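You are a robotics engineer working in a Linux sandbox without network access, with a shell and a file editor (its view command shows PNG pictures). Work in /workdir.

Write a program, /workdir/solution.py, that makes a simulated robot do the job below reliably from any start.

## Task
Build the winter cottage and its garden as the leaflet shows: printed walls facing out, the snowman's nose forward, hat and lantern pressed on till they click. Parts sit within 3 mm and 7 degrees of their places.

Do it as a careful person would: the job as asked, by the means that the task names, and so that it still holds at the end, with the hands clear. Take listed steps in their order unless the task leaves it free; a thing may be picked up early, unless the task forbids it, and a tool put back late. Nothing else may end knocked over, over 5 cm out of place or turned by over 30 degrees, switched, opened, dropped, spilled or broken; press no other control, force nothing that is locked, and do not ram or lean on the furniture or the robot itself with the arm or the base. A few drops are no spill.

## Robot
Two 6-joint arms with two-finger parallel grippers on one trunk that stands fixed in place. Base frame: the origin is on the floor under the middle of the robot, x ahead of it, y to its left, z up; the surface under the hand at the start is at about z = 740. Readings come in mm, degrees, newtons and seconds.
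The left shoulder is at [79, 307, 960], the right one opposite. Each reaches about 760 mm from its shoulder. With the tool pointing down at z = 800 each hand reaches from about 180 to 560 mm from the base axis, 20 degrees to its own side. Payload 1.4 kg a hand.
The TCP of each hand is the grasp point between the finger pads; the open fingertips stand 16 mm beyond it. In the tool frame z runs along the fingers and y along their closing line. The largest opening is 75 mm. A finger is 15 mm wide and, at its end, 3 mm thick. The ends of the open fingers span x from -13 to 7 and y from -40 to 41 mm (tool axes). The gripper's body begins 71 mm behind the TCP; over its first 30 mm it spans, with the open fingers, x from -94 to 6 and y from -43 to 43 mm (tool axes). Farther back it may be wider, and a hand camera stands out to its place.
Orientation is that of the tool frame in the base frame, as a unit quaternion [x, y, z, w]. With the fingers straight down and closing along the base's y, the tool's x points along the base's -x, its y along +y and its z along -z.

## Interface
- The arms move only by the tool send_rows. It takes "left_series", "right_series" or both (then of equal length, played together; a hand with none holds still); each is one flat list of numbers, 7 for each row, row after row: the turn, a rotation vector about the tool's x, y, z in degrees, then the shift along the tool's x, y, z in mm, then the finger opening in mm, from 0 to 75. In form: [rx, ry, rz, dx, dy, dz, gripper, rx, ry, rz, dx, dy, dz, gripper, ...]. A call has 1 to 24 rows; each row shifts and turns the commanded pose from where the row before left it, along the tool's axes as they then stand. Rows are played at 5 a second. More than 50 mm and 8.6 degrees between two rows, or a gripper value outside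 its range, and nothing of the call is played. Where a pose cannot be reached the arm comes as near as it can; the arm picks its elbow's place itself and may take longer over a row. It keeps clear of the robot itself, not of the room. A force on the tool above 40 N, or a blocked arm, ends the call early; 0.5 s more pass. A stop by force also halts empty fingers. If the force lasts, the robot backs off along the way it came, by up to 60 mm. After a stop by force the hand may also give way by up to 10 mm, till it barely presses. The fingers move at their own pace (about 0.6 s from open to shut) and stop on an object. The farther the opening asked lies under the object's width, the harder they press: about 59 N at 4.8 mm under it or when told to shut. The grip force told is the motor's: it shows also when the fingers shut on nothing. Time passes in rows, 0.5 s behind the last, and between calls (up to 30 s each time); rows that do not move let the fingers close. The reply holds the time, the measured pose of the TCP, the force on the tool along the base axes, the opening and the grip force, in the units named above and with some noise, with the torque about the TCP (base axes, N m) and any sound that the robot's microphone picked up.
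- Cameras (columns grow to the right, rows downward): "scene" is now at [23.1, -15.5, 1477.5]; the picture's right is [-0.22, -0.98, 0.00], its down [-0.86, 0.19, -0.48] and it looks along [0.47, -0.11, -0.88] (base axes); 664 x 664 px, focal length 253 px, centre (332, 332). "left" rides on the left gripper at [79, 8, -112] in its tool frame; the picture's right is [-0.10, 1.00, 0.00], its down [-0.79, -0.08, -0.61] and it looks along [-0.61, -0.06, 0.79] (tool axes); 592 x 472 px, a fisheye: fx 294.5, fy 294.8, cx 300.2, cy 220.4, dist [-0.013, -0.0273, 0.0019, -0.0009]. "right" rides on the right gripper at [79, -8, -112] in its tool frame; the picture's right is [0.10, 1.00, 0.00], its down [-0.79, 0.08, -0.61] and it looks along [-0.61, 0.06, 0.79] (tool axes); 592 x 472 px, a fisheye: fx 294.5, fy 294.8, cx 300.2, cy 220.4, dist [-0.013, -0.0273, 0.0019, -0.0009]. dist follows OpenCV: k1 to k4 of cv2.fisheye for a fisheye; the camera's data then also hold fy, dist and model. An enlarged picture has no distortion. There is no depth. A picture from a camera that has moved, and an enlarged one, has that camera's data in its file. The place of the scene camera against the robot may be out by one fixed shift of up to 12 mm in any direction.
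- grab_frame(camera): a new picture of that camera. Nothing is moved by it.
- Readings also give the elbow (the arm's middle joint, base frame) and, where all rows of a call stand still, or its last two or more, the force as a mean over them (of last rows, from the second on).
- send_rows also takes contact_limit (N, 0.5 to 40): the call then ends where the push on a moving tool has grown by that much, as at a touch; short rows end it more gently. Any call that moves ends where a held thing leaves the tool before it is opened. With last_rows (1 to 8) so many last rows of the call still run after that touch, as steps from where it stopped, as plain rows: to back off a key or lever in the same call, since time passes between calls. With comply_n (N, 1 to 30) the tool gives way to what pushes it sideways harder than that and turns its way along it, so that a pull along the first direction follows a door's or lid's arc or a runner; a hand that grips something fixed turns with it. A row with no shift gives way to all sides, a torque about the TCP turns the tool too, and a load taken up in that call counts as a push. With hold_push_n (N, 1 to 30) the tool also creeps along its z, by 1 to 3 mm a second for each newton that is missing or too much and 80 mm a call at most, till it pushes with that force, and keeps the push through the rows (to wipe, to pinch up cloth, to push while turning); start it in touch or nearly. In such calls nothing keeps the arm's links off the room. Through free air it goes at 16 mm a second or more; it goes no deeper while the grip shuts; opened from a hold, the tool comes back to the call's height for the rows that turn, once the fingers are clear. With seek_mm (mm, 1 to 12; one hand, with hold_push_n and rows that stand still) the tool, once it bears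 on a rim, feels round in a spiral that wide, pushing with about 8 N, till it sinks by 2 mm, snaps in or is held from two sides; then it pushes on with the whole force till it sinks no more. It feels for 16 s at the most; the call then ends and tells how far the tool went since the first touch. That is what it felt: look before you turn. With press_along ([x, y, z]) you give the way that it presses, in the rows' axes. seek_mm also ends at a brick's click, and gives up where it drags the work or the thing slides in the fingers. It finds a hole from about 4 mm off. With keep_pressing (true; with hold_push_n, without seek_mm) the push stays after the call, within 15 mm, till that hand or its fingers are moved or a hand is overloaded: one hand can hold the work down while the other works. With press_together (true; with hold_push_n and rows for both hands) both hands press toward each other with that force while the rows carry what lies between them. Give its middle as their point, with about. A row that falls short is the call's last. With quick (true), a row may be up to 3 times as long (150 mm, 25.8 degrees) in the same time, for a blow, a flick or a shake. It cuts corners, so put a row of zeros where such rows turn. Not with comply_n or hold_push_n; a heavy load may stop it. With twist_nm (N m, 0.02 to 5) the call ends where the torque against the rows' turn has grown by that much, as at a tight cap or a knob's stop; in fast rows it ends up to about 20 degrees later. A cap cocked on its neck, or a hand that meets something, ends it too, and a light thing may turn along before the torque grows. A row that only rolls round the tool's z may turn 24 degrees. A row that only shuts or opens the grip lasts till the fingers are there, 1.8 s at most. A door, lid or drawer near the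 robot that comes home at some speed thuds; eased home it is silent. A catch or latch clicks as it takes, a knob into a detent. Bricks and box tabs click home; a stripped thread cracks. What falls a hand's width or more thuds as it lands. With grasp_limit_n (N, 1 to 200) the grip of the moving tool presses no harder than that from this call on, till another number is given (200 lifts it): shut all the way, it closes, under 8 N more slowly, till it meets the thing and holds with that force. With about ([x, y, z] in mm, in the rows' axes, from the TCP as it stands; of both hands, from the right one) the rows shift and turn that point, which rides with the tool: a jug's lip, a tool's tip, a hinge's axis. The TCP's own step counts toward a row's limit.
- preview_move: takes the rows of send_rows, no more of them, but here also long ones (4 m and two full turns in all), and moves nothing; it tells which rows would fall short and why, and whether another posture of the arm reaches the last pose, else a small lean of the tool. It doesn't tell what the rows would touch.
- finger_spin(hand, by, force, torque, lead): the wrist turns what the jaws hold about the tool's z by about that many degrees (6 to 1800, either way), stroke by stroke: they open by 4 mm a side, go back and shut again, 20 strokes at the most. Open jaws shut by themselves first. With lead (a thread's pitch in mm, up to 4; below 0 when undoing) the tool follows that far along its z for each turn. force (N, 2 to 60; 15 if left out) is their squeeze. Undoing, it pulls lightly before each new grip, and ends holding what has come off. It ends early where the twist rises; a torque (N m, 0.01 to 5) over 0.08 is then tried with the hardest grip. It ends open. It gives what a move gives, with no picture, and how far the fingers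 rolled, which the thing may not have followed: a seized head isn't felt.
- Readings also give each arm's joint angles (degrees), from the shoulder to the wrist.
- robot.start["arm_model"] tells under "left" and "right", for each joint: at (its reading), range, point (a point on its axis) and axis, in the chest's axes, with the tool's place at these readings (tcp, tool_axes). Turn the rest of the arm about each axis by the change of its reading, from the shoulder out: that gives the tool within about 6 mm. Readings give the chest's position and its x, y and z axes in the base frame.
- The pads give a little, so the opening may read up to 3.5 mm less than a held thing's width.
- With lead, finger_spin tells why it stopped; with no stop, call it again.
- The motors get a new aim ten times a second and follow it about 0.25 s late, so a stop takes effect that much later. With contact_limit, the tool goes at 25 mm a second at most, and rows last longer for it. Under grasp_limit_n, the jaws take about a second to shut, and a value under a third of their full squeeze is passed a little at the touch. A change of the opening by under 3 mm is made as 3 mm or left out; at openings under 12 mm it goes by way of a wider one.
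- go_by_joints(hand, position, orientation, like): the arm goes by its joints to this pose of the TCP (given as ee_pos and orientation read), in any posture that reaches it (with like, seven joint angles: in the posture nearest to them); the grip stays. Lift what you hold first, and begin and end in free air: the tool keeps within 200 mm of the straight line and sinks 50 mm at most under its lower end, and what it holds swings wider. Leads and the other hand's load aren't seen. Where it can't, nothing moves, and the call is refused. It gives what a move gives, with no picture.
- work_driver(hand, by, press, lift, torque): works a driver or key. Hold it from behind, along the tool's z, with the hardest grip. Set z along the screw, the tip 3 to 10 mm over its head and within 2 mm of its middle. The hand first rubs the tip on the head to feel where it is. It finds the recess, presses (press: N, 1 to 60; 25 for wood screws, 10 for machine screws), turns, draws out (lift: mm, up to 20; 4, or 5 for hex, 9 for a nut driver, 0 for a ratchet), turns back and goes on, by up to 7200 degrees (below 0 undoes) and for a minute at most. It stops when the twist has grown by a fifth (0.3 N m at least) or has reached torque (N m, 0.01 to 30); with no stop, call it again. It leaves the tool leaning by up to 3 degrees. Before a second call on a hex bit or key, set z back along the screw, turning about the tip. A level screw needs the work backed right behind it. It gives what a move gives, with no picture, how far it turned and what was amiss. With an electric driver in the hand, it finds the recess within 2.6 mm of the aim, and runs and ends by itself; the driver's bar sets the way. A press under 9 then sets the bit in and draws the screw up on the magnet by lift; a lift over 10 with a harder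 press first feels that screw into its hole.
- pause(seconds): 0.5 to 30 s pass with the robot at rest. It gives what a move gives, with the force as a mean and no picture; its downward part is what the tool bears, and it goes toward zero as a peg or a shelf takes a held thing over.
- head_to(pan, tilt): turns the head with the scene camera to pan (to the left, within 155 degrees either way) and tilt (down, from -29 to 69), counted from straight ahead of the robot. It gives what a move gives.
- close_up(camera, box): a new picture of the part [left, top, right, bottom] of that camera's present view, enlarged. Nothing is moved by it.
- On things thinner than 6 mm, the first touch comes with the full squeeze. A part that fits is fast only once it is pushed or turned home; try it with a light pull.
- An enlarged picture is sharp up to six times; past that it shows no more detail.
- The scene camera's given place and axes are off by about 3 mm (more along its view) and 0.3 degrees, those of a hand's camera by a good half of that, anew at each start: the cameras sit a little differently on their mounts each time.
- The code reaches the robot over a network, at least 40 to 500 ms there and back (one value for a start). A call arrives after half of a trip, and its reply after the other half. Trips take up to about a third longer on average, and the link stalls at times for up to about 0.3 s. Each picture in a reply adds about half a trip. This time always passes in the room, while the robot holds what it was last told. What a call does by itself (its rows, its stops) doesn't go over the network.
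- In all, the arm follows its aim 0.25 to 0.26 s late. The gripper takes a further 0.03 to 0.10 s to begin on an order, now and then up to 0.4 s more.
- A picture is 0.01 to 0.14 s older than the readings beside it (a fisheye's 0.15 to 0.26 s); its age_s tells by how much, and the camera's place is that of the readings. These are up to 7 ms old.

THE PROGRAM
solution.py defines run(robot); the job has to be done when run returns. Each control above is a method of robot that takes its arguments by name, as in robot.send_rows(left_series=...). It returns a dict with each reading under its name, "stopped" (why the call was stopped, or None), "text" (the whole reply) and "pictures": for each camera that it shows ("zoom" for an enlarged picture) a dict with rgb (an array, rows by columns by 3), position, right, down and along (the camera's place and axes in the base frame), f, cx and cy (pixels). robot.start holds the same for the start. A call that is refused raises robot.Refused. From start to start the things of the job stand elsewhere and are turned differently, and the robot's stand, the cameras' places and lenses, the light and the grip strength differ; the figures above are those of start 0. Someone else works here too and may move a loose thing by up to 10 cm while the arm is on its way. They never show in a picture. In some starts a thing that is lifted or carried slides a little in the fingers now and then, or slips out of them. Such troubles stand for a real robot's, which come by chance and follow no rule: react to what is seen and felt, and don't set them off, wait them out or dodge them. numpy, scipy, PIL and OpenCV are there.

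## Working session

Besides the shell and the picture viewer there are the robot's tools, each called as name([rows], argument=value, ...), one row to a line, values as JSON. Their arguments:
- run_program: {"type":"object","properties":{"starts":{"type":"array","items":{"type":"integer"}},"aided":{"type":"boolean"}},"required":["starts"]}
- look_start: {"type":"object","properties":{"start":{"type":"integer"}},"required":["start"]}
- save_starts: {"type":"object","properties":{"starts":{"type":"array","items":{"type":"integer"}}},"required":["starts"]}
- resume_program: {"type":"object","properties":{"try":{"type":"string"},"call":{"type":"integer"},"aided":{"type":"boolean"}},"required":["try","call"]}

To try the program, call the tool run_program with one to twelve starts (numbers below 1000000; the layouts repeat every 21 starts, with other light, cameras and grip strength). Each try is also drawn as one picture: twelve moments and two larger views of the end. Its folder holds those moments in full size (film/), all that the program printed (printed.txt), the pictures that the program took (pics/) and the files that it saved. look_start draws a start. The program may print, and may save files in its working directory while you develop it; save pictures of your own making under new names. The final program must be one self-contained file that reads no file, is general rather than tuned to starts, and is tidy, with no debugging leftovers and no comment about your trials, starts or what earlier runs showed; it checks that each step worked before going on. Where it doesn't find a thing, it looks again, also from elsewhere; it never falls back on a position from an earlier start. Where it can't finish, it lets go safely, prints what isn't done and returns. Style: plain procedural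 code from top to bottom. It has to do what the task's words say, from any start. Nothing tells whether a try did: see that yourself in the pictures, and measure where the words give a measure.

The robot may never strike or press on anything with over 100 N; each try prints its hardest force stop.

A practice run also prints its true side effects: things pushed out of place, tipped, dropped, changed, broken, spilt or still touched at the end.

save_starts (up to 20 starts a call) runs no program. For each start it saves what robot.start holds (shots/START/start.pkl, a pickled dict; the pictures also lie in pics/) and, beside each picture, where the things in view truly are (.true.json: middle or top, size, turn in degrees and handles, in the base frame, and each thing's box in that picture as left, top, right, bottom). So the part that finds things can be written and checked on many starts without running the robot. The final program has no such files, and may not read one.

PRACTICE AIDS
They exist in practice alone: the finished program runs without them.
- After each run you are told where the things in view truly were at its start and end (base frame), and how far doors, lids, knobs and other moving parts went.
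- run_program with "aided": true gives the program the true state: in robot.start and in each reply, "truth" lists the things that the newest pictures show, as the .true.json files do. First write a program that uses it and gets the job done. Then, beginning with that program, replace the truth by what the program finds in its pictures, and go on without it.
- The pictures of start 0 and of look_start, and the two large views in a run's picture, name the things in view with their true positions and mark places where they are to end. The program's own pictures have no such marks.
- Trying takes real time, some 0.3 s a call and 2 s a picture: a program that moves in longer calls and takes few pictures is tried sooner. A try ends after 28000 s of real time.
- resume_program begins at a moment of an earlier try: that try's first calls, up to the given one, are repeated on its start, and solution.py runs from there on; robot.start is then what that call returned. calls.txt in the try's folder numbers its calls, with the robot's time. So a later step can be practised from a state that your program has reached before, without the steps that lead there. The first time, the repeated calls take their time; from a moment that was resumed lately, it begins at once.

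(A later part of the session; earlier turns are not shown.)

```bash
cd /workdir/dev; cat look.py plan.py
```

```text
# ---------------------------------------------------------------- looking

def zoom_box(lens, points, least):
    uv = project(lens, points)
    half = np.clip((uv.max(0) - uv.min(0)).max() / 2, least, 200)
    middle = np.clip((uv.max(0) + uv.min(0)) / 2, half, np.array(lens["rgb"].shape[1::-1]) - half)
    return [int(n) for n in np.hstack([middle - half, middle + half])]


def hand_view(cell, arm, points=None):
    """What a hand's camera sees: all of it, or enlarged round these points."""
    hand, T = arm["hand"], camera_pose(arm)
    if points is None:
        picture = cell["robot"].grab_frame(camera=hand)["pictures"][hand]
    else:
        box = zoom_box(dict(arm["lens"], T=T), points, 50)
        picture = cell["robot"].close_up(camera=hand, box=box)["pictures"]["zoom"]
    view = dict(make_view(picture), T=T)
    if "wood" in arm:
        view["wood"] = arm["wood"]
    return view


def hand_screens(cell, arm, with_load=True):
    T = tool_pose(arm)
    screens = [(hand_shape(arm["hand"], arm["width"] + 0.5), T, 1.5)]
    if arm["holds"] and with_load:
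        thing = cell["things"][arm["holds"]]
        screens.append((thing["form"], T @ thing["grip"], 2.0))
    return screens


def around(form, T, margin):
    """Points that span a shape with a margin."""
    low, high = form["corners"].min(0) - margin, form["corners"].max(0) + margin
    return apply(T, box(*np.stack([low, high], 1).ravel()))


def move_board(cell, name, T):
    """Gives a board a new place on the table, and with it all that stands in it."""
    T = pose(turn("z", heading(T)), (T[0, 3], T[1, 3], TABLE + BOARDS[name]))
    change = T @ inv(cell["things"][name]["T"])
    for other, thing in standing(cell).items():
        if other == name or thing["on"] == name:
            thing["T"] = change @ thing["T"]


def board_marks(cell, arm, name):
    """The edges that show where a board is: its own, and those of the parts that wait in the rack or the holder."""
    members = [other for other, thing in standing(cell).items() if other == name or name != "base" and thing["on"] == name]
    screens = screens_of(cell, members, 1.5) + hand_screens(cell, arm)
    back = inv(cell["things"][name]["T"])
    members = [(cell["things"][other]["form"], back @ cell["things"][other]["T"]) for other in members]

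    def marks(view, T):
        placed = [(form, T @ P, -0.2) for form, P in members]
        return np.vstack([visible_marks(form, P, view["T"][:3, 3], screens + placed[:k] + placed[k + 1:])
                          for k, (form, P, _) in enumerate(placed)])
    return marks


def sight_board(cell, arm, views, name, pivot, tries=3):
    """Finds a board in the hand's pictures, and shares what is amiss between the board and the arm's errors.

    The later tries allow for more: that the arm is known less well, and that the board has been shifted.
    """
    board, marks, known = cell["things"][name], board_marks(cell, arm, name), arm["doubt"]
    loose = np.diag((0.12 * ERRORS) ** 2)
    loose[PASSING, PASSING] = 0.28 ** 2 * np.eye(6)
    plans = [(0, 0.25, 0.05), (1, 0.25, 0.05)] if name == "base" else [(0, 1.2, 0.4), (0, 6, 2)]
    for loosened, shift, angle in (plans + [(1, 12, 3)])[:tries]:
        arm["doubt"], own = known + loosened * loose, spread((shift, shift, 0.15), (0.05, 0.05, angle))
        before = camera_doubt(arm, pivot) + own
        found = fit(views, marks, board["T"], pivot, 2 * before)
        trace_board(name, found, arm, views, marks, pivot)
        if found["share"] > 0.55 and found["count"] > 30 and found["surprise"] < 3.2:
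            break
    else:
        arm["doubt"] = known
        return False
    for last in (False, True):
        if last:
            found = fit(views, marks, board["T"], pivot, before, False)
        doubt = arm["doubt"]
        learn_errors(arm, pivot, own, found)
        arm["doubt"] = arm["doubt"] if last else doubt
        move_board(cell, name, shifted(board["T"], pivot, own @ np.linalg.solve(before, found["twist"])))
        for view in views:
            view["T"] = camera_pose(arm)
    return True


def sight_boards(cell, arm, view, pivot):
    """Takes the camera's bearings from the board that a picture shows best."""
    counts = {name: in_picture(view, project(view, board_marks(cell, arm, name)(view, cell["things"][name]["T"])[:, :3])).sum()
              for name in BOARDS if name in cell["things"]}
    name = max(counts, key=lambda name: counts[name] * (3 if name == "base" else 1))
    if counts[name] > 70:
        sight_board(cell, arm, [view], name, pivot, 1)


def sight_thing(cell, arm, view, name, T, doubt):
    """Fits a standing thing to a hand's picture, starting at T."""
    form = cell["things"][name]["form"]
    screens = screens_of(cell, [name]) + hand_screens(cell, arm)
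    found = fit_shape([view], form, T, doubt, screens)
    found["colour"] = colour_match(view, form, found["T"], screens)[0]
    trace(name, found, [view], form, found["T"], screens)
    return found


def sight_part(cell, arm, name):
    """Looks at a part from the hand over it and corrects its place. Tells whether it is about where it was thought."""
    thing, wide = cell["things"][name], hand_view(cell, arm)
    form = thing["form"]
    if thing["on"] in BOARDS:
        if not sight_board(cell, arm, [wide], thing["on"], thing["T"][:3, 3]):
            return False
        T, doubt = thing["T"], spread(0.5, (0.5, 0.5, 0.3) if thing["kind"] in FLAT else 1)
    else:
        sight_boards(cell, arm, wide, thing["T"][:3, 3])
        screens = screens_of(cell, [name]) + hand_screens(cell, arm)
        score, T = match_near(wide, form, [thing["T"]], 9, screens)
        say("near", name, round(score, 2), (T - thing["T"])[:3, 3])
        if score < 0.2:
            return False
        T = match_near(wide, form, [T], 2.4, screens)[1]
        spin = 0.1 if thing["kind"] in ROUND and abs(T[2, 2]) > 0.99 else 6
        doubt = spread((1, 1, 0.2), (0.3, 0.3, spin)) + 0.5 * camera_doubt(arm, apply(T, form["centre"]))
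    found = sight_thing(cell, arm, hand_view(cell, arm, around(form, T, 8)), name, T, doubt)
    if found["share"] < 0.35:
        return False
    thing["T"] = found["T"]
    return True


def sight_load(cell, arm, view):
    """Fits the held part to a picture: where it was gripped, or else where it may have slid to. Tells whether it shows."""
    thing, T = cell["things"][arm["holds"]], tool_pose(arm)
    screens = screens_of(cell) + hand_screens(cell, arm, False)
    pinch = apply(T, (0, 0, hold_of(thing["kind"], thing["grip"])[0]))
    askew = 1.5 if thing["kind"] in BALLS else 0.7
    fits = []
    for shift, angle in (((1, 0.6, 1), (askew, 1.5, askew)), ((4, 0.8, 4), (2 * askew, 8, 2 * askew))):
        found = fit([view], lambda _, now: visible_marks(thing["form"], now, view["T"][:3, 3], screens),
                    T @ thing["gripped"], pinch, spread(shift, angle, T[:3, :3]))
        trace("held " + arm["holds"], found, [view], thing["form"], found["T"], screens)
        fits.append(found)
        if fits[0]["share"] > max(0.55, 0.85 * thing["showed"]) and found["surprise"] < 3:
            break
    slid = fits[-1]["share"] > fits[0]["share"] + 0.08
    found = fits[slid]
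    if found["share"] < 0.35:
        return False
    if slid:
        thing.update(gripped=inv(T) @ found["T"], trim=np.zeros(3), touches=0)
    thing.update(grip=pose(None, thing["trim"]) @ inv(T) @ found["T"], showed=found["share"])
    return True


def scene_views(cell):
    """The table as the head sees it with the arms out of the way: enlarged piece by piece, and whole."""
    for arm in cell["arms"].values():
        park(cell, arm)
    wide = make_view(cell["robot"].grab_frame(camera="scene")["pictures"]["scene"])
    tiles = []
    for x in (580, 310):
        for y in (260, -60, -380):
            box = zoom_box(wide, [(x, y, 750)], 0.25 * wide["f"])
            tiles.append(make_view(cell["robot"].close_up(camera="scene", box=box)["pictures"]["zoom"]))
    views = mosaic(tiles), wide
    for view in views:
        view["T"] = cell["level"] @ view["T"]
    return views


def survey(cell):
    """Finds the boards, the leaflet and the loose parts. The base, level on the table, sets the frame for all."""
    view, wide = scene_views(cell)
    T = find_base(cell, view)
    if T is None:
        return False
    eye = view["T"][:3, 3]
    level = pose(turn("z", heading(T)), eye + (T[:3, 3] - eye) * (TABLE + BOARDS["base"] - eye[2]) / (T[2, 3] - eye[2]))
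    cell["level"] = level @ inv(T)
    view["T"], wide["T"] = cell["level"] @ view["T"], cell["level"] @ wide["T"]
    add_thing(cell, "base", "base", level)
    find_rack(cell, view)
    find_holder(cell, view)
    find_leaflet(cell, wide)
    for name in ("roof", "green tree", "teal tree", "snowman body", "tea light", "gold tree", "snowman head",
                 "lamp post", "lantern", "hat"):
        add_thing(cell, name, name, None)
        score, T, on = find_part(cell, view, name)
        if score > 0.2:
            cell["things"][name].update(T=T, on=on)
    sides = np.hstack([apply(thing["T"], thing["form"]["corners"])[:, 1] for thing in standing(cell).values()])
    cell["band"] = sides.min() - 25, sides.max() + 25
    return True


def calibrate(cell, arm):
    """Looks at the base from several postures, to learn how the arm's links stand off their motors."""
    base = cell["things"]["base"]["T"][:3, 3]
    bearing = np.degrees(np.arctan2(base[1] - 300 * SIDE[arm["hand"]], base[0] - 60))
    used = np.zeros((0, 6))
    poses = np.array([pose(R, base + (0, 0, 10) - far * R @ (-0.3, 0, 0.95) + turn("z", bearing) @ (ahead, aside, 0))
                      for spin in range(-120, 121, 30) for lean in (-15, 0, 15, 30) for roll in (-25, 0, 25)
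                      for R in [turn("z", bearing + spin) @ turn("y", -lean) @ turn("x", roll) @ DOWN]
                      for far in (140, 190) for ahead in (-110, -40, 40) for aside in (-70, 70)])
    maps, joints = room_maps(cell), inverse(arm["hand"], poses) / (15, 15, 20, 20, 20, 45)
    for k in range(5):
        costs = pose_costs(arm, lifted(poses, -30), 75, maps) + strain(arm, lifted(poses, 10))
        worth = -costs if k == 0 else np.linalg.norm(joints[:, None] - used, axis=2).min(1) - 0.25 * costs
        used = np.vstack([used, joints[worth.argmax()]])
        travel(cell, arm, poses[worth.argmax()], 75)
        view = hand_view(cell, arm)
        if sight_board(cell, arm, [view], "base", base) and "wood" not in arm:
            arm["wood"] = wood_colour(view)
    return "wood" in arm


# ---------------------------------------------------------------- choosing grips

GRIPS = {  # heights on the part where it may be pinched, where along the fingers, its width there, the squeeze (N)
    "tea light": ([13.5], 11, 36, 20), "roof": ([66], 7, 18, 30),
    "window gable": ([55, 68], 4, 3, 40), "door gable": ([55, 68], 4, 3, 40), "side wall": ([42], 4, 3, 40),
    "fence": ([17], 6, 3, 40), "gate post": ([30], 6, 12, 30),
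    "green tree": ([33], 13, 29, 15), "teal tree": ([29], 13, 26, 15), "gold tree": ([26], 13, 23, 15),
    "snowman body": ([25.5], 9, 28.6, 25), "lamp post": ([23], 11, 10.4, 30),
    "snowman head": ([8.5], 11.5, 22, 25), "hat": ([9.5], 11.5, 14, 40), "lantern": ([4.5], 12, 15, 40)}
EDGE_GRIPS = {"fence": ([15], 9, 68, 40)}
FLAT = WALLS + ("fence",)
PEG_DEPTH, RECESS_DEPTH = 10.0, 4.0


def likenesses(kind):
    """The turns about its own z that leave a part looking the same."""
    count = 36 if kind in ROUND else {"gate post": 4, "fence": 2, "roof": 2}.get(kind, 1)
    return np.array([pose(turn("z", 360 * k / count)) for k in range(count)])


def hold_of(kind, grip):
    """Where along the fingers a part lies in this grip, its width there, and the squeeze."""
    return (EDGE_GRIPS if kind in EDGE_GRIPS and abs(grip[1, 1]) < 0.5 else GRIPS)[kind][1:]


def grips_of(cell, kind):
    """The tool poses in which a part may be held, in the part's axes, and how much each is disliked."""
    if kind not in cell["grips"]:
        spins = range(0, 360 // len(likenesses(kind)), 90 if kind == "roof" or kind in EDGE_GRIPS else 180)
        if kind == "snowman head":
            spins = (70, 80, 90, 100, 110, 250, 270, 290)
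        poses, costs = [], []
        for spin in spins:
            by_edges = kind in EDGE_GRIPS and spin % 180 != 0
            heights, pad, width, _ = (EDGE_GRIPS if by_edges else GRIPS)[kind]
            solids = hand_shape("right", width + 3)["solids"]
            for lean in range(-75, 76, 5) if kind in FLAT else range(-130, 131, 10 if kind == "snowman head" else 5):
                for height in heights:
                    R = turn("z", spin) @ turn("y", -lean) @ DOWN
                    G = pose(R, (0, 0, height) - pad * R[:, 2])
                    if (distance_to(solids, apply(inv(G), cell["forms"][kind]["skin"][:, :3])) > 0).all():
                        nose = 6 * (R[1, 0] > 0) + 5 * R[0, 0] ** 2 if kind == "snowman head" else 0
                        poses.append(G)
                        costs.append(min((lean / 22) ** 2, 4 + abs(lean) / 22) + 0.3 * heights.index(height) + nose + 6 * by_edges)
        cell["grips"][kind] = np.array(poses), np.array(costs)
    return cell["grips"][kind]


def grip_costs(cell, kind, T, gap, maps, failed=()):
    """For each hand and grip, the least cost of holding a part that stands at T, and the tool's pose for it.

    gap: by how much the fingers are to open beyond the part; failed: (hand, tool pose) that didn't work there.
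    """
    grips = grips_of(cell, kind)[0]
    poses = T @ likenesses(kind) @ grips[:, None]
    widths = np.array([hold_of(kind, grip)[1] for grip in grips])
    costs = np.zeros((2,) + poses.shape[:2])
    for k, hand in enumerate(SIDE):
        for width in set(widths):
            some = poses[widths == width]
            costs[k, widths == width] = pose_costs(cell["arms"][hand], some.reshape(-1, 4, 4), min(width + gap, 75),
                                                   maps).reshape(some.shape[:2])
        for other, tool in failed:
            if other == hand:
                costs[k] += 1 + 5 * np.exp(((poses[..., :3, :3] * tool[:3, :3]).sum((2, 3)) - 3) / 0.3)
    return costs.min(2), poses[np.arange(len(grips)), costs.argmin(2)]


def free_spots(cell, name, count):
    """Places on the table, in reach of both hands where possible, with room all round for a part."""
    heights = height_map(cell, [name])
    room = cv2.distanceTransform((heights == 0).astype(np.uint8), cv2.DIST_L2, 3)
    points = grid(230, 520, -420, 300, 10, TABLE).reshape(-1, 3)
    room = height_at(room, points) - TABLE - cell["things"][name]["form"]["radius"] * 0.8
    worth = np.where(room > 12, np.minimum(room, 45) - 0.08 * np.hypot(points[:, 0] - 340, points[:, 1]), -np.inf)
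    spots = []
    while len(spots) < count and np.isfinite(worth.max()):
        spots.append(points[worth.argmax()])
        worth[np.linalg.norm(points - spots[-1], axis=1) < 70] = -np.inf
    return spots


def stopovers(cell, name):
    """Where a part may be put down for a new grip: (pose, the board that it then stands in)."""
    things = cell["things"]
    form, kind = things[name]["form"], things[name]["kind"]
    if kind in FLAT:
        slots = [(things["base"]["T"] @ pose(turn("z", a), (x, y, 0)), "base") for x, y, a in SLOTS.values()]
        slots += [(things["rack"]["T"] @ pose(None, (x, y, 0)), "rack") for x, y in RACK_SLOTS]
        heights = height_map(cell, [name])
        return [(T @ pose(turn("z", a)), on) for T, on in slots for a in (0, 180)[:2 // len(likenesses(kind))]
                if (height_at(heights, apply(T, grid(-41, 41, -2, 2, 2))) < T[2, 3] + 2).all()]
    found = []
    for spot in free_spots(cell, name, 4):
        for k, (a, b) in enumerate(RESTS[kind][2]):
            T = at_rest(form, turn("x", a) @ turn("y", b), TABLE)
            T[:2, 3] -= apply(T, form["centre"])[:2]
            yaws = [0] if kind in ROUND and abs(T[2, 2]) > 0.99 else range(0, 360, 30)
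            found += [(pose(turn("z", yaw), spot * (1, 1, 0)) @ T, None) for yaw in yaws]
    return found


def plan_move(cell, name, goal):
    """The first leg of the cheapest way to bring a part to its goal, with stopovers if need be, or None."""
    thing = cell["things"][name]
    kind, maps = thing["kind"], room_maps(cell, [name])
    dislike = grips_of(cell, kind)[1]
    take, tools = grip_costs(cell, kind, thing["T"], 11, maps, thing["failed takes"])
    onward = grip_costs(cell, kind, goal, 7, maps, thing["failed puts"])[0] + dislike
    stops, target = [(goal, "goal")], np.zeros(take.shape, int)
    if (take + onward).min() > 16 and np.isfinite(take).any():
        stops += stopovers(cell, name)
        rests = np.array([grip_costs(cell, kind, T, 11, maps)[0] for T, _ in stops[1:]]).reshape((-1,) + take.shape)
        risks = np.array([10 if T[2, 2] > 0.99 else 14 for T, _ in stops[1:]])
        for _ in range(3 if len(rests) else 0):
            through = rests + dislike + ((rests + onward).min((1, 2)) + risks)[:, None, None]
            target = np.where(through.min(0) < onward, through.argmin(0) + 1, target)
            onward = np.minimum(onward, through.min(0))
    best = np.unravel_index((take + onward).argmin(), take.shape)
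    if not np.isfinite((take + onward)[best]):
        return None
    T, on = stops[target[best]]
    return {"hand": list(SIDE)[best[0]], "tool": tools[best], "to": T, "on": on, "cost": (take + onward)[best]}


def plan_drag(cell, board, name, place):
    """How to draw a board nearer by a flat part in it, if a place on it is barely in reach for a part; else None."""
    things = cell["things"]
    kind, now, home = things[name]["kind"], things[board]["T"], things[board].setdefault("home", things[board]["T"])
    members = [other for other, thing in standing(cell).items() if thing["on"] == board]

    def cost_at(T):
        move_board(cell, board, T)
        costs = grip_costs(cell, kind, pose(None, (8, 0, 0)) @ T @ place, 11, room_maps(cell, [name]))[0]
        move_board(cell, board, now)
        return (costs + grips_of(cell, kind)[1]).min()

    best, least = None, cost_at(now) - 10
    if least < 0:
        return None
    others = widened(height_map(cell, members + [board]), 3)
    boards = widened(height_map(cell, [other for other in things if other == board or other not in BOARDS]), 3)
    for back in (15, 28, 40):
        for angle in (0,) if board == "base" else (0, -10, 10, -20, 20):
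            T = pose(None, (-back, 0, 0)) @ home @ pose(turn("z", angle))
            outline = apply(T, things[board]["form"]["skin"][:, :3])
            if (height_at(boards, outline) == TABLE).all():
                cost = cost_at(T) - 8 + 0.02 * back + 0.04 * abs(angle) + 5 * (height_at(others, outline) > TABLE).any()
                best, least = (T, cost) if cost < least else (best, least)
    drags = []
    for handle in [other for other in members if things[other]["kind"] in WALLS and best is not None]:
        costs, tools = grip_costs(cell, things[handle]["kind"], things[handle]["T"], 11, room_maps(cell, [handle]))
        costs = costs + grips_of(cell, things[handle]["kind"])[1]
        costs += [strain(arm, best @ inv(now) @ tools[k]) for k, arm in enumerate(cell["arms"].values())]
        k = np.unravel_index(costs.argmin(), costs.shape)
        drags.append({"hand": list(SIDE)[k[0]], "tool": tools[k], "to": best, "handle": handle, "cost": costs[k]})
    return min([drag for drag in drags if np.isfinite(drag["cost"])], key=lambda drag: drag["cost"], default=None)


def building_steps():
    """The parts in the leaflet's order: (name, what it sits on, its pose on that)."""
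    def slot(name):
        x, y, angle = SLOTS[name]
        return "base", pose(turn("z", angle), (x, y, 0))

    steps = [("tea light", "base", pose(None, RECESS + (-RECESS_DEPTH,))),
             ("door gable",) + slot("door"), ("window gable",) + slot("back"),
             ("side wall 1",) + slot("right"), ("side wall 2",) + slot("left"),
             ("roof", "base", pose(None, RECESS + (49.1,)))]
    steps += [(name, "base", pose(None, HOLES[name] + (-PEG_DEPTH,)))
              for name in ("green tree", "teal tree", "gold tree", "snowman body", "lamp post")]
    steps += [("lantern", "lamp post", pose(None, (0, 0, 64.5))), ("snowman head", "snowman body", pose(None, (0, 0, 39.5))),
              ("hat", "snowman body", pose(None, (0, 0, 56.5)))]
    steps += [("gate post %d" % (k + 1), "base", pose(None, place + (-PEG_DEPTH,))) for k, place in enumerate(GATE)]
    fences = ("far right", "far left", "front right", "front left")
    return steps + [("fence %d" % (k + 1),) + slot(place) for k, place in enumerate(fences)]
```

```bash
cd /workdir/dev; cat act.py
```

```text
# ---------------------------------------------------------------- taking and setting down

DEPTHS = {"tea light": RECESS_DEPTH, "roof": 6, "snowman head": 24, "hat": 7, "lantern": 5.5}  # how far each goes in
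PINNED = ("snowman head", "hat", "lantern")
GUESSES = [(0, 0), (0, 0), (0.9, 0), (-0.9, 0), (0, 0.8), (0, -0.8), (0, 0), (1.7, 0), (-1.7, 0), (0.8, 0.8),
           (-0.8, -0.8), (0.8, -0.8), (-0.8, 0.8), (0, 0)]
HOVER = 4.0


def load_of(cell, arm):
    return cell["things"][arm["holds"]]


def load_pose(cell, arm):
    return tool_pose(arm) @ load_of(cell, arm)["grip"]


def load_width(cell, arm):
    return hold_of(load_of(cell, arm)["kind"], load_of(cell, arm)["grip"])[1]


def still_holds(cell, arm):
    """Whether the fingers are as far apart as the part is wide; if not, the part counts as lost."""
    if arm["holds"] and arm["width"] < max(0.8, 0.6 * load_width(cell, arm) - 1.5):
        say("LOST", arm["holds"], arm["width"])
        load_of(cell, arm).update(last=load_pose(cell, arm), T=None, on=None)
        arm["holds"] = None
    return arm["holds"] is not None


def roomy_opening(cell, arm, name, tool, width, least):
    """How far the fingers can be opened round a part of this width, with the tool at this pose."""
    maps, openings = room_maps(cell, [name]), np.minimum(width + np.arange(least, 18, 3), 75)
    costs = [pose_costs(arm, tool[None], opening, maps)[0] - 0.1 * opening for opening in openings]
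    return float(openings[np.argmin(costs)])


def over_part(thing, tool, gap, least):
    """The tool's pose, lifted till the fingertips clear a part by the gap."""
    top = apply(thing["T"], thing["form"]["corners"])[:, 2].max()
    return lifted(tool, max(top + gap - apply(tool, (0, 0, 16))[2], least))


def lined_up(kind, grip, planned):
    """A part's pose in the hand once the pads have lined it up; planned is the tool's pose in the part's axes."""
    pinch = np.array([0, 0, hold_of(kind, planned)[0]])
    if kind not in BALLS:
        closing = grip[1, :3] * (1, 1, 0) if kind in ROUND else planned[:3, 1]
        grip = shifted(grip, pinch, np.hstack([0, 0, 0, np.cross(grip[:3, :3] @ closing, (0, 1, 0))]))
    return pose(None, (0, -apply(grip @ planned, pinch)[1], 0)) @ grip


def grasp(cell, name, arm, tool):
    """Looks at a part from above and grips it. Tells whether the hand then holds it."""
    thing = cell["things"][name]
    planned = inv(thing["T"]) @ tool
    pad, width, squeeze = hold_of(thing["kind"], planned)
    opening = roomy_opening(cell, arm, name, tool, width, 11)
    for other in cell["arms"].values():
        if other is not arm:
            park(cell, other)
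    travel(cell, arm, over_part(thing, tool, 10, 35), opening)
    if not sight_part(cell, arm, name):
        thing.update(last=thing["T"], T=None)
        return False
    tool = thing["T"] @ planned
    if not np.isfinite(pose_costs(arm, tool[None], opening - 4, room_maps(cell, [name]))[0]):
        return False
    start = tool_pose(arm)
    high = start[2, 3] - tool[2, 3]
    over = lifted(tool, high - 6)
    follow(cell, arm, np.vstack([between(start, over, eased(0)), between(over, tool, eased(high / 14))]))
    if inch(cell, arm, tool, (0, 0, pad), 1.3, per_degree=0.5) < 3:
        got = set_fingers(cell, arm, 0, grasp_limit_n=squeeze)
        say("gripped", name, got, DEV["last"][arm["hand"] + "_grip_force"])
        if max(0.8, width - 6) < got < width + 3.5:
            grip = lined_up(thing["kind"], inv(tool_pose(arm)) @ thing["T"], planned)
            thing.update(grip=grip, gripped=grip, trim=np.zeros(3), touches=0, showed=0, on=arm["hand"])
            arm["holds"] = name
            return True
        set_fingers(cell, arm, opening)
    say("MISSED", name)
    glide(cell, arm, lifted(tool_pose(arm), high), 10)
    return False


def take(cell, name, arm, tool):
    """Grips a part and lifts it. Tells whether the hand then holds it."""
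    if grasp(cell, name, arm, tool):
        glide(cell, arm, lifted(tool_pose(arm), 18), 6)
        return still_holds(cell, arm)
    cell["things"][name]["failed takes"].append((arm["hand"], tool))
    return False


def nearest_likeness(cell, arm, goal):
    """The goal, turned to where the hand can best set its load down, and the cost of that."""
    thing = load_of(cell, arm)
    goals = goal @ likenesses(thing["kind"])
    costs = pose_costs(arm, goals @ inv(thing["grip"]), min(load_width(cell, arm) + 7, 75), room_maps(cell))
    costs = np.minimum(costs, 50 + strain(arm, goals @ inv(thing["grip"])))
    return goals[costs.argmin()], costs.min()


def clear_rise(cell, form, goal):
    """How far over its goal a part is clear of everything."""
    points = apply(goal, form["skin"][:, :3])
    return (height_at(widened(height_map(cell), 4), points) - points[:, 2]).max()


def learn_touch(cell, arm, high):
    """The held part has landed so many mm too early: it lies lower in the hand, mostly along the line of sight."""
    thing, ray = load_of(cell, arm), load_pose(cell, arm)[:3, 3] - camera_pose(arm)[:3, 3]
    way = 1.7 * ray * ray[2] / (ray @ ray) + (0, 0, 0.16)
    thing["touches"] += 1
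    step = -high * tool_pose(arm)[:3, :3].T @ way / (thing["touches"] * way[2] + 0.36)
    thing.update(trim=thing["trim"] + step, grip=pose(None, step) @ thing["grip"])
    say("touch %.1f trim" % high, thing["trim"].round(1))


def look_at_both(cell, arm, goal, on, closely=True):
    """Finds the goal against the camera and, closely, the held part in the hand. Returns the goal, or None."""
    thing = load_of(cell, arm)
    views = [hand_view(cell, arm)]
    if closely:
        views.append(hand_view(cell, arm, np.vstack([around(thing["form"], T, 4) for T in (goal, load_pose(cell, arm))])))
    if on is None:
        sight_boards(cell, arm, views[0], goal[:3, 3])
    else:
        place = inv(cell["things"][on]["T"]) @ goal
        if not sight_board(cell, arm, views, on if on in BOARDS else "base", goal[:3, 3]):
            return None
        if closely and on not in BOARDS:
            found = sight_thing(cell, arm, views[1], on, cell["things"][on]["T"], spread((0.4, 0.4, 0.1), (0.1, 0.1, 0.01)))
            cell["things"][on]["T"] = found["T"]
        goal = cell["things"][on]["T"] @ place
    if closely:
        sight_load(cell, arm, dict(views[1], T=camera_pose(arm)))
    return goal


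def goal_axes(cell, arm, goal):
    """The pose of the part's leading end at its goal, with y along the fingers' closing line and z up."""
    thing = load_of(cell, arm)
    across = (goal @ inv(thing["grip"]))[:3, 1] * (1, 1, 0)
    if thing["kind"] in FLAT:
        across = goal[:3, 1] * np.copysign(1, across @ goal[:3, 1] + 0.3)
    across /= np.linalg.norm(across)
    end = (0, 0, -PEG_DEPTH if thing["kind"] in FLAT else 0)
    return pose(np.stack([np.cross(across, (0, 0, 1)), across, (0, 0, 1)], 1), apply(goal, end))


def off_goal(cell, arm, goal):
    """How far the held part's leading end is from its goal: along, across, up."""
    axes = goal_axes(cell, arm, goal)
    return (inv(axes) @ load_pose(cell, arm) @ inv(goal) @ axes)[:3, 3]


def tool_for(cell, arm, goal, row):
    """The tool's pose, and the part's leading end in its axes, for a row.

    A row tells that end's place (along, across and up from its goal), and may add the part's tilt and roll.
    """
    axes, row = goal_axes(cell, arm, goal), np.hstack([row, 0, 0])
    tool = inv(axes) @ goal @ inv(load_of(cell, arm)["grip"])
    return axes @ pose(turn("y", row[3]) @ turn("x", row[4]), row[:3]) @ tool, inv(tool)[:3, 3]


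def steer(cell, arm, goal, *stops):
    """Moves the held part from stop to stop: (row, steps to take, push in N by then). Returns where it then is."""
    poses, pushes = [tool_pose(arm)], [np.zeros(3)]
    for row, count, push in stops:
        T, spot = tool_for(cell, arm, goal, row)
        poses += list(between(poses[-1], T, np.arange(1, count + 1) / count, spot))
        pushes += list(np.linspace(pushes[-1], push, count + 1)[1:])
    follow(cell, arm, poses[1:], np.array(pushes[1:]) @ goal_axes(cell, arm, goal)[:3, :3].T, spot)
    off = off_goal(cell, arm, goal)
    say("steer to", np.round(stops[-1][0], 1), "off", off.round(1), DEV["last"][arm["hand"] + "_contact_force"], arm["width"])
    return off


def hover(cell, arm, goal, row):
    """Glides to where the shoulder alone will lower the held part to this row."""
    T, spot = tool_for(cell, arm, goal, row)
    glide(cell, arm, stand(arm) @ forward(arm["hand"], on_arc(arm, joints_for(arm, T), spot, HOVER)), 6)


def dip(cell, arm, goal, row, within):
    """Lines the hovering part up over this row, and lowers it till it lands or is a little past it."""
    T, spot = tool_for(cell, arm, goal, row)
    inch(cell, arm, T, spot, within, HOVER, 0.35 if load_of(cell, arm)["kind"] in FLAT else 0.16)
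    q, high = link_angles(arm), off_goal(cell, arm, goal)[2] - row[2] + 2
    play(cell, arm, [on_arc(arm, q, spot, -high * share) for share in (0.2, 0.45, 0.7, 1)],
         np.outer((0, 0, 0, 0.7), (0, 0, -1)), spot)
    say("dip to", np.round(row, 1), "off", off_goal(cell, arm, goal).round(1))
    return off_goal(cell, arm, goal)


def pass_gables(cell, arm, goal):
    """Lowers a side wall between the gables, one corner first. Tells whether it got between them."""
    for attempt, s in enumerate(slants(cell, arm, goal, [(-3 * s, 0, 60, 6 * s) for s in (1, -1)])[:, 3].tolist() * 3):
        s, back = np.sign(s), 3 + attempt // 2
        hover(cell, arm, goal, (-back * s, 0, 65, 6 * s))
        dip(cell, arm, goal, (-back * s, 0, 65, 6 * s), 1.0)
        off = steer(cell, arm, goal, ((-back * s, 0, 60, 6 * s), 2, (0, 0, 0)), ((0.3 * s, 0, 60, 6 * s), 3, (0.3 * s, 0, 0)),
                    ((0.6 * s, 0, 53, 3.5 * s), 4, (0.3 * s, 0, 0)), ((0, 0, 47, 1.5 * s), 2, (0, 0, -0.5)))
        if off[2] < 52:
            steer(cell, arm, goal, ((0, 0, 22), 5, (0, 0, 0)))
            return True
        steer(cell, arm, goal, ((off[0], off[1], 70, 3 * s), 4, (0, 0, 0)))
    return False


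def slants(cell, arm, goal, rows):
    """Those of these rows that leave the hand most room, the best first."""
    tools = np.array([tool_for(cell, arm, goal, row)[0] for row in rows])
    costs = pose_costs(arm, tools, arm["width"], room_maps(cell))
    order = np.argsort(costs, kind="stable")
    return np.array(rows, float)[order[costs[order] <= costs.min() + 4]]


def first_touch(cell, arm, goal, attempt):
    """The row at which a part is to touch: upright over its goal, or aslant and beside it, to be slid in."""
    kind = load_of(cell, arm)["kind"]
    depth = DEPTHS.get(kind, PEG_DEPTH)
    if kind in FLAT:
        tilt, back = (2, 1.2) if kind == "side wall" else (4, 2.5)
        rows = [(-back * s, -2.2 * side, depth + 0.13 + 0.35 * tilt, tilt * s, -5 * side)
                for s, side in ((1, 1), (-1, -1), (-1, 1), (1, -1))]
    elif kind in PINNED or kind == "roof" or attempt % 3 == 0:
        return np.hstack([GUESSES[attempt if kind in PINNED else attempt // 3], depth, 0, 0])
    else:
        roll = 3.5 if kind == "tea light" else 5
        rows = [(0, -2 * side, depth + 0.9, 0, -roll * side) for side in (1, -1)]
    rows = slants(cell, arm, goal, rows)
    return rows[attempt % len(rows)]


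def slide_in(cell, arm, goal, row, depth):
    """Slides a part that stands aslant beside its slot or hole across till it hooks in, then rights it."""
    along, across, rim, tilt, roll = row
    s, side = np.sign(tilt), -np.sign(across)
    return steer(cell, arm, goal, ((along, 1.5 * side, rim - 2, tilt, roll), 5, (0, 2.2 * side, -1.2)),
                 ((along, 0.3 * side, rim - 3.5, tilt, roll), 2, (0, 0.7 * side, -1.5)),
                 ((s, 0, rim - 3.5, tilt, roll / 2), 3, (1.5 * s, 0, -1.2)),
                 ((s, 0, depth - 5), 3, (s, 0, -1.2)), ((0, 0, depth - 6), 2, (0, 0, -1.5)))


def seat(cell, arm, goal, off):
    """Lowers a part that has gone in to the bottom, with a wiggle where it sticks. Returns its height then."""
    while off[2] > 9:
        before, off = off[2], steer(cell, arm, goal, ((0, 0, off[2] - 7), 3, (0, 0, -0.5)))
        if off[2] > before - 2:
            break
    off = steer(cell, arm, goal, ((off[0] / 2, off[1] / 2, -2), 3, (0, 0, -2)), ((off[0] / 2, off[1] / 2, -2), 1, (0, 0, -3)))
    if off[2] > 1.5 and load_of(cell, arm)["kind"] not in ("hat", "lantern"):
        ways = [(1, 0), (0, 1), (-1, 0), (0, -1), (0.5, 0), (0, 0)]
        off = steer(cell, arm, goal, *[((x, y, -2, x, y), 2, (1.5 * x, 1.5 * y, -3.5)) for x, y in ways])
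    return off[2]


def press_home(cell, arm, goal):
    """Presses the held part straight down, harder and harder, till it clicks. Tells whether it did."""
    for force in (12, 19, 25, 31):
        if not arm["snapped"]:
            x, y, _ = off_goal(cell, arm, goal)
            steer(cell, arm, goal, *[((x, y, -1), count, (0, 0, -push)) for count, push in ((7, force), (2, force), (4, 1))])
    return arm["snapped"]


def insert(cell, arm, goal, on):
    """Works the held part into its goal. Returns the goal as last seen if the part went in, else None."""
    kind = load_of(cell, arm)["kind"]
    depth = DEPTHS.get(kind, PEG_DEPTH)
    if kind == "side wall" and clear_rise(cell, cell["forms"][kind], goal) > 40 and not pass_gables(cell, arm, goal):
        return None
    arm["snapped"] = False
    for attempt in range(len(GUESSES)):
        row = first_touch(cell, arm, goal, attempt)
        hover(cell, arm, goal, row)
        goal = look_at_both(cell, arm, goal, on, attempt > 0 or kind in PINNED)
        if goal is None or not still_holds(cell, arm):
            return None
        off = dip(cell, arm, goal, row, 1.0 if row[4] else 0.5)
        if row[4]:
            learn_touch(cell, arm, np.clip(off[2] - row[2], -2.5, 4))
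            if abs(off[2] - row[2]) > 1.5 and attempt == 0:
                hover(cell, arm, goal, row)
                dip(cell, arm, goal, row, 1.0)
            off = slide_in(cell, arm, goal, row, depth)
        else:
            off = steer(cell, arm, goal, ((off[0], off[1], depth - 6), 3, (0, 0, -1)))
        if off[2] < depth - 2.6:
            high = seat(cell, arm, goal, off)
            if press_home(cell, arm, goal) if kind in ("hat", "lantern") else high < min(3, 0.45 * depth):
                say("IN", arm["holds"], "attempt", attempt, "high %.1f" % off_goal(cell, arm, goal)[2])
                return goal
        elif not row[4] and abs(off[2] - depth) < 4:
            learn_touch(cell, arm, off[2] - depth + 0.4)
        off = off_goal(cell, arm, goal)
        steer(cell, arm, goal, ((off[0], off[1], depth + 6), 2 + int(abs(depth + 6 - off[2]) / 4), (0, 0, 0)))
        if not still_holds(cell, arm):
            return None
    return None


def let_go(cell, arm, T, on):
    """Opens the fingers round the part, which now stands at T, and lifts them clear of it."""
    name, thing = arm["holds"], load_of(cell, arm)
    play(cell, arm, [link_angles(arm)] * 2, np.outer((1, 0), (0, 0, -1)))
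    set_fingers(cell, arm, roomy_opening(cell, arm, name, tool_pose(arm), load_width(cell, arm), 8))
    thing.update(T=T, on=on, **{"failed takes": []})
    arm["holds"] = None
    glide(cell, arm, over_part(thing, tool_pose(arm), 8, 25), 12)


def put(cell, arm, goal, on):
    """Carries the held part to its goal on a board, a pin or the table, and leaves it there. Tells whether it sits."""
    name, thing = arm["holds"], load_of(cell, arm)
    turned = nearest_likeness(cell, arm, goal)[0]
    likeness_back = inv(turned) @ goal
    travel(cell, arm, lifted(turned, clear_rise(cell, thing["form"], turned) + 11) @ inv(thing["grip"]))
    seen = look_at_both(cell, arm, turned, on) if still_holds(cell, arm) else None
    if seen is not None and on is None:
        hover(cell, arm, seen, (0, 0, 1))
        steer(cell, arm, seen, ((0, 0, -2), 4, (0, 0, -0.5)))
    elif seen is not None:
        seen = insert(cell, arm, seen, on)
    if seen is None:
        say("GAVE UP", name)
        thing["failed puts"] += [(arm["hand"], turned @ inv(thing["grip"]))] * (arm["holds"] is not None)
        return False
    goal = seen @ likeness_back
    let_go(cell, arm, goal, on if on in BOARDS or on is None else "base")
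    found = sight_thing(cell, arm, hand_view(cell, arm, around(thing["form"], goal, 10)), name, goal,
                        spread((0.6, 0.6, 3), (1.5, 1.5, 4 if name == "snowman head" else 0.5)))
    say("truth", truth(name.split()[0]))
    return True


def set_aside(cell, arm):
    """Puts the held part down wherever the hand can."""
    name = arm["holds"]
    stops = stopovers(cell, name)
    costs = [nearest_likeness(cell, arm, T)[1] + 4 * (T[2, 2] < 0.99) for T, _ in stops]
    for k in np.argsort(costs)[:3]:
        if arm["holds"] and costs[k] < 50:
            put(cell, arm, *stops[k])
    for spot in free_spots(cell, name, 1) if arm["holds"] else ():
        T = at_rest(load_of(cell, arm)["form"], load_pose(cell, arm)[:3, :3], TABLE + 1)
        T[:2, 3] = spot[:2]
        travel(cell, arm, T @ inv(load_of(cell, arm)["grip"]))
        let_go(cell, arm, T, None)
        cell["things"][name].update(last=T, T=None)


def draw_near(cell, board, name, place):
    """Draws a board nearer by a wall that stands in it, if a place on it is barely in reach for a part."""
    drag = plan_drag(cell, board, name, place)
    if drag is None:
        return
    say("DRAG", board, drag["handle"], drag["hand"], (drag["to"] - cell["things"][board]["T"])[:2, 3], heading(drag["to"]))
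    arm = cell["arms"][drag["hand"]]
    if grasp(cell, drag["handle"], arm, drag["tool"]):
        start, T = tool_pose(arm), cell["things"][board]["T"]
        slot = inv(T) @ load_of(cell, arm)["T"]
        poses = between(start, drag["to"] @ inv(T) @ start, eased(10))
        way = (poses[-1] - start)[:3, 3]
        pull = (5 if board == "base" else 2) * way / np.linalg.norm(way)
        follow(cell, arm, poses, np.outer(np.minimum(np.arange(len(poses)) / 4, 1), pull))
        move_board(cell, board, tool_pose(arm) @ inv(start) @ T)
        let_go(cell, arm, cell["things"][board]["T"] @ slot, board)
        if not sight_board(cell, arm, [hand_view(cell, arm)], board, cell["things"][board]["T"][:3, 3]):
            search(cell, board)
        say("dragged", cell["things"][board]["T"][:2, 3], heading(cell["things"][board]["T"]))


def install(cell, name, on, place):
    """Brings a part to its place, by way of stopovers where need be. Tells whether it sits there."""
    things = cell["things"]
    thing = things[name]
    for _ in range(10):
        if thing["T"] is None and not search(cell, name):
            return False
        if thing["kind"] in WALLS:
            draw_near(cell, on, name, place)
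            if thing["on"] == "rack" and thing["T"] is not None:
                draw_near(cell, "rack", name, inv(things["rack"]["T"]) @ thing["T"])
        move = None if thing["T"] is None else plan_move(cell, name, things[on]["T"] @ place)
        if move is None:
            say("NO PLAN", name)
            return False
        say("plan", name, move["hand"], move["on"], round(move["cost"], 1), inverse(move["hand"], move["tool"]).round())
        arm, final = cell["arms"][move["hand"]], move["on"] == "goal"
        if take(cell, name, arm, move["tool"]):
            if put(cell, arm, *((things[on]["T"] @ place, on) if final else (move["to"], move["on"]))) and final:
                return True
            if arm["holds"]:
                set_aside(cell, arm)
    return False


def search(cell, name):
    """Looks for a part whose place isn't known."""
    thing = cell["things"][name]
    if name in BOARDS:
        return False
    view, _ = scene_views(cell)
    score, T, on = find_part(cell, view, name)
    say("search", name, score, T if T is None else T[:3, 3], on)
    if score > 0.2:
        thing.update(T=T, on=on)
    return score > 0.2


def begin(robot):
    cell = {"robot": robot, "forms": kit_shapes(), "things": {}, "grips": {}, "level": np.eye(4),
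            "arms": {hand: new_arm(robot.start, hand) for hand in SIDE}}
    for arm in cell["arms"].values():
        sync_command(cell, arm)
    robot.head_to(pan=0, tilt=60)
    return cell
```

```bash
cd /workdir/dev; cat dev.py e8.py build.py log.sh
```

```text
# ---------------------------------------------------------------- DEV ONLY
import pickle, time, copy, sys, os
np.set_printoptions(precision=2, suppress=True, linewidth=200)
DEV = {"n": 0, "t": 0.0, "pics": 0, "truth": None, "log": []}


class Spy:
    def __init__(s, robot):
        s.robot = robot; s.Refused = robot.Refused; s.start = robot.start

    def __getattr__(s, name):
        f = getattr(s.robot, name)

        def call(**k):
            r = f(**k)
            DEV["n"] += 1
            DEV["pics"] += len(r.get("pictures", {}))
            DEV["t"] = r.get("t", DEV["t"])
            if r.get("truth"): DEV["truth"] = r["truth"]
            DEV["last"] = r if "t" in r else DEV.get("last")
            if r.get("stopped"): say("STOPPED", r["stopped"])
            for line in r["text"].split("\n"):
                if any(w in line for w in ("sound", "click", "thud", "heard")): say("TEXT", line)
            return r
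        return call


def say(*a):
    with open("log.txt", "a") as f: print("[%d %.0fs]" % (DEV["n"], DEV["t"]), *a, file=f)


def trace(tag, found, views, form, T, screens):
    say("fit %-18s share %.2f n %d col %.2f surprise %.1f d" % (tag, found["share"], found["count"], found.get("colour", 0), found["surprise"]),
        found["twist"][:3].round(1), np.degrees(found["twist"][3:]).round(1), "sd", np.sqrt(np.diag(found["cov"])[:3]).round(2))
    view = views[-1]
    im = view["rgb"].astype(np.uint8)[..., ::-1].copy()
    for u, v in project(view, visible_marks(form, T, view["T"][:3, 3], screens)[:, :3]):
        if 0 <= u < im.shape[1] - 1 and 0 <= v < im.shape[0] - 1: cv2.circle(im, (int(u * 8), int(v * 8)), 7, (0, 255, 0), -1, cv2.LINE_AA, 3)
    cv2.putText(im, "%d %s %.2f" % (DEV["n"], tag, found["share"]), (5, 22), 0, 0.7, (255, 0, 255), 2)
    cv2.imwrite("fit_%04d_%s.jpg" % (DEV["n"], tag.replace(" ", "_")), im, [cv2.IMWRITE_JPEG_QUALITY, 88])
    DEV["log"].append({"n": DEV["n"], "tag": tag, "T": T, "cam": view["T"], "share": found["share"], "pic": DEV["pics"], "screens": [(t[1], t[2]) for t in screens[-2:]]})


def trace_board(tag, found, arm, views, marks, pivot):
    say("fit %-18s share %.2f n %d surprise %.1f d" % (tag, found["share"], found["count"], found["surprise"]),
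        found["twist"][:3].round(1), np.degrees(found["twist"][3:]).round(1))
    DEV["log"].append({"n": DEV["n"], "tag": "board " + tag, "hand": arm["hand"], "q": arm["q"], "way": arm["way"], "seat": arm["seat"], "holds": arm["holds"],
                       "cam": views[0]["T"], "T": found["T"], "cov": found["cov"], "pivot": pivot, "share": found["share"], "twist": found["twist"], "pic": DEV["pics"]})
    if found["share"] > 0.7 and not SAVE_BASE: return
    view = views[0]
    im = view["rgb"].astype(np.uint8)[..., ::-1].copy()
    for u, v in project(view, marks(view, found["T"])[:, :3]):
        if 0 <= u < im.shape[1] - 1 and 0 <= v < im.shape[0] - 1: cv2.circle(im, (int(u * 8), int(v * 8)), 5, (0, 255, 0), -1, cv2.LINE_AA, 3)
    cv2.imwrite("fit_%04d_%s.jpg" % (DEV["n"], tag), im, [cv2.IMWRITE_JPEG_QUALITY, 88])


def trace_miss(arm, T):
    d = tool_pose(arm) @ inv(T)
    say("miss", (tool_pose(arm)[:3, 3] - T[:3, 3]).round(1), np.degrees(rotvec(d[:3, :3])).round(1))


def trace_inch(arm, miss):
    extra = ()
    if "asked" in arm: extra = ("asked", arm.pop("asked").round(2), "got", (arm["q"] - DEV["q0"]).round(2))
    DEV["q0"] = arm["q"]
    say("inch %.2f" % np.linalg.norm(miss), miss.round(1), *extra)


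def checkpoint(cell, tag):
    state = {k: v for k, v in cell.items() if k not in ("robot", "forms", "grips")}
    state["things"] = {n: {k: v for k, v in t.items() if k not in ("form", "relief")} for n, t in cell["things"].items()}
    state["arms"] = {h: dict(a, lens=dict(a["lens"], rgb=np.broadcast_to(0, a["lens"]["rgb"].shape).shape)) for h, a in cell["arms"].items()}
    cell["robot"].pause(seconds=0.5)
    state["t"] = DEV["t"]
    pickle.dump(state, open("cp_%d.pkl" % DEV["n"], "wb"))
    pickle.dump(DEV["log"], open("fits.pkl", "wb"))
    say("CHECKPOINT", tag, "cpu %.0f" % time.process_time())


def restore(robot, path, n):
    cell = pickle.load(open(path, "rb"))
    cell.update(robot=robot, forms=kit_shapes(), grips={})
    for t in cell["things"].values(): t["form"] = cell["forms"][t["kind"]]
    for a in cell["arms"].values(): a["lens"]["rgb"] = np.zeros(a["lens"]["rgb"], np.uint8)
    DEV["n"] = n
    return cell


def truth(word):
    return [{k: t[k] for k in ("name", "centre", "yaw", "tilt", "foot_top_z")} for t in DEV["truth"] or [] if word in t["name"]]


def which_start(robot):
    d = pickle.load(open("/workdir/dev/starts.pkl", "rb"))
    v = robot.start["right_ee_pos"] + robot.start["left_ee_pos"] + robot.start["head pan, tilt"]
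    return min(d, key=lambda i: np.abs(np.array(d[i]) - v).sum())


def run(robot):
    import traceback
    try:
        experiment(Spy(robot))
    except Exception:
        say("CRASH", traceback.format_exc().split("solution.py")[-1][:400])
        open("crash.txt", "w").write(traceback.format_exc())

def experiment(robot):
    names = [s[0] for s in building_steps()]
    if RESUME:
        cell = restore(robot, *RESUME)
    else:
        cell = begin(robot)
        cell["only"] = {13: names[:6], 16: names[6:9] + names[14:18]}.get(which_start(robot), names[9:14])
        survey(cell)
        for arm in cell["arms"].values():
            calibrate(cell, arm)
            park(cell, arm)
    for name, on, place in building_steps():
        if cell["things"][name]["done"] or name not in cell["only"]: continue
        checkpoint(cell, name)
        ok = install(cell, name, on, place)
        cell["things"][name]["done"] = True
        say("RESULT", name, ok)
        if not ok and name in ("lamp post", "snowman body"): break
    for arm in cell["arms"].values():
        park(cell, arm)
    checkpoint(cell, "end")
import sys,glob
# build.py experiment.py [run_folder call]
parts=['head','kin','geo','vis','shapes','find','survey','arm','room','plan','look','act','dev']
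s=''.join(open('/workdir/dev/%s.py'%p).read() for p in parts)
s+='\nSAVE_BASE = %s\n'%('-b' in sys.argv)
a=[x for x in sys.argv[1:] if not x.startswith('-')]
s+='RESUME = %r\n'%(('/workdir/runs/%s/cp_%s.pkl'%(a[1],a[2]),int(a[2])) if len(a)>1 else None,)
s+=open('/workdir/dev/'+a[0]).read()
compile(s,'solution.py','exec')
open('/workdir/solution.py','w').write(s)
#!/bin/bash
# log.sh run from to [pattern]
grep -v "\[{\|\] \[\]" /workdir/runs/$1/log.txt | awk -v a=$2 -v b=$3 '{n=substr($1,2)+0; if(n>=a&&n<=b)print}' | cut -c1-170 | sed 's/  */ /g; s/steer to/st/; s/surprise/su/; s/share/sh/; s/\[ /[/g; s/ \]/]/g; s/^\[\([0-9]*\) [0-9]*s\]/\1/; s/ sd \[.*//' | grep -E "${4:-.}"
```

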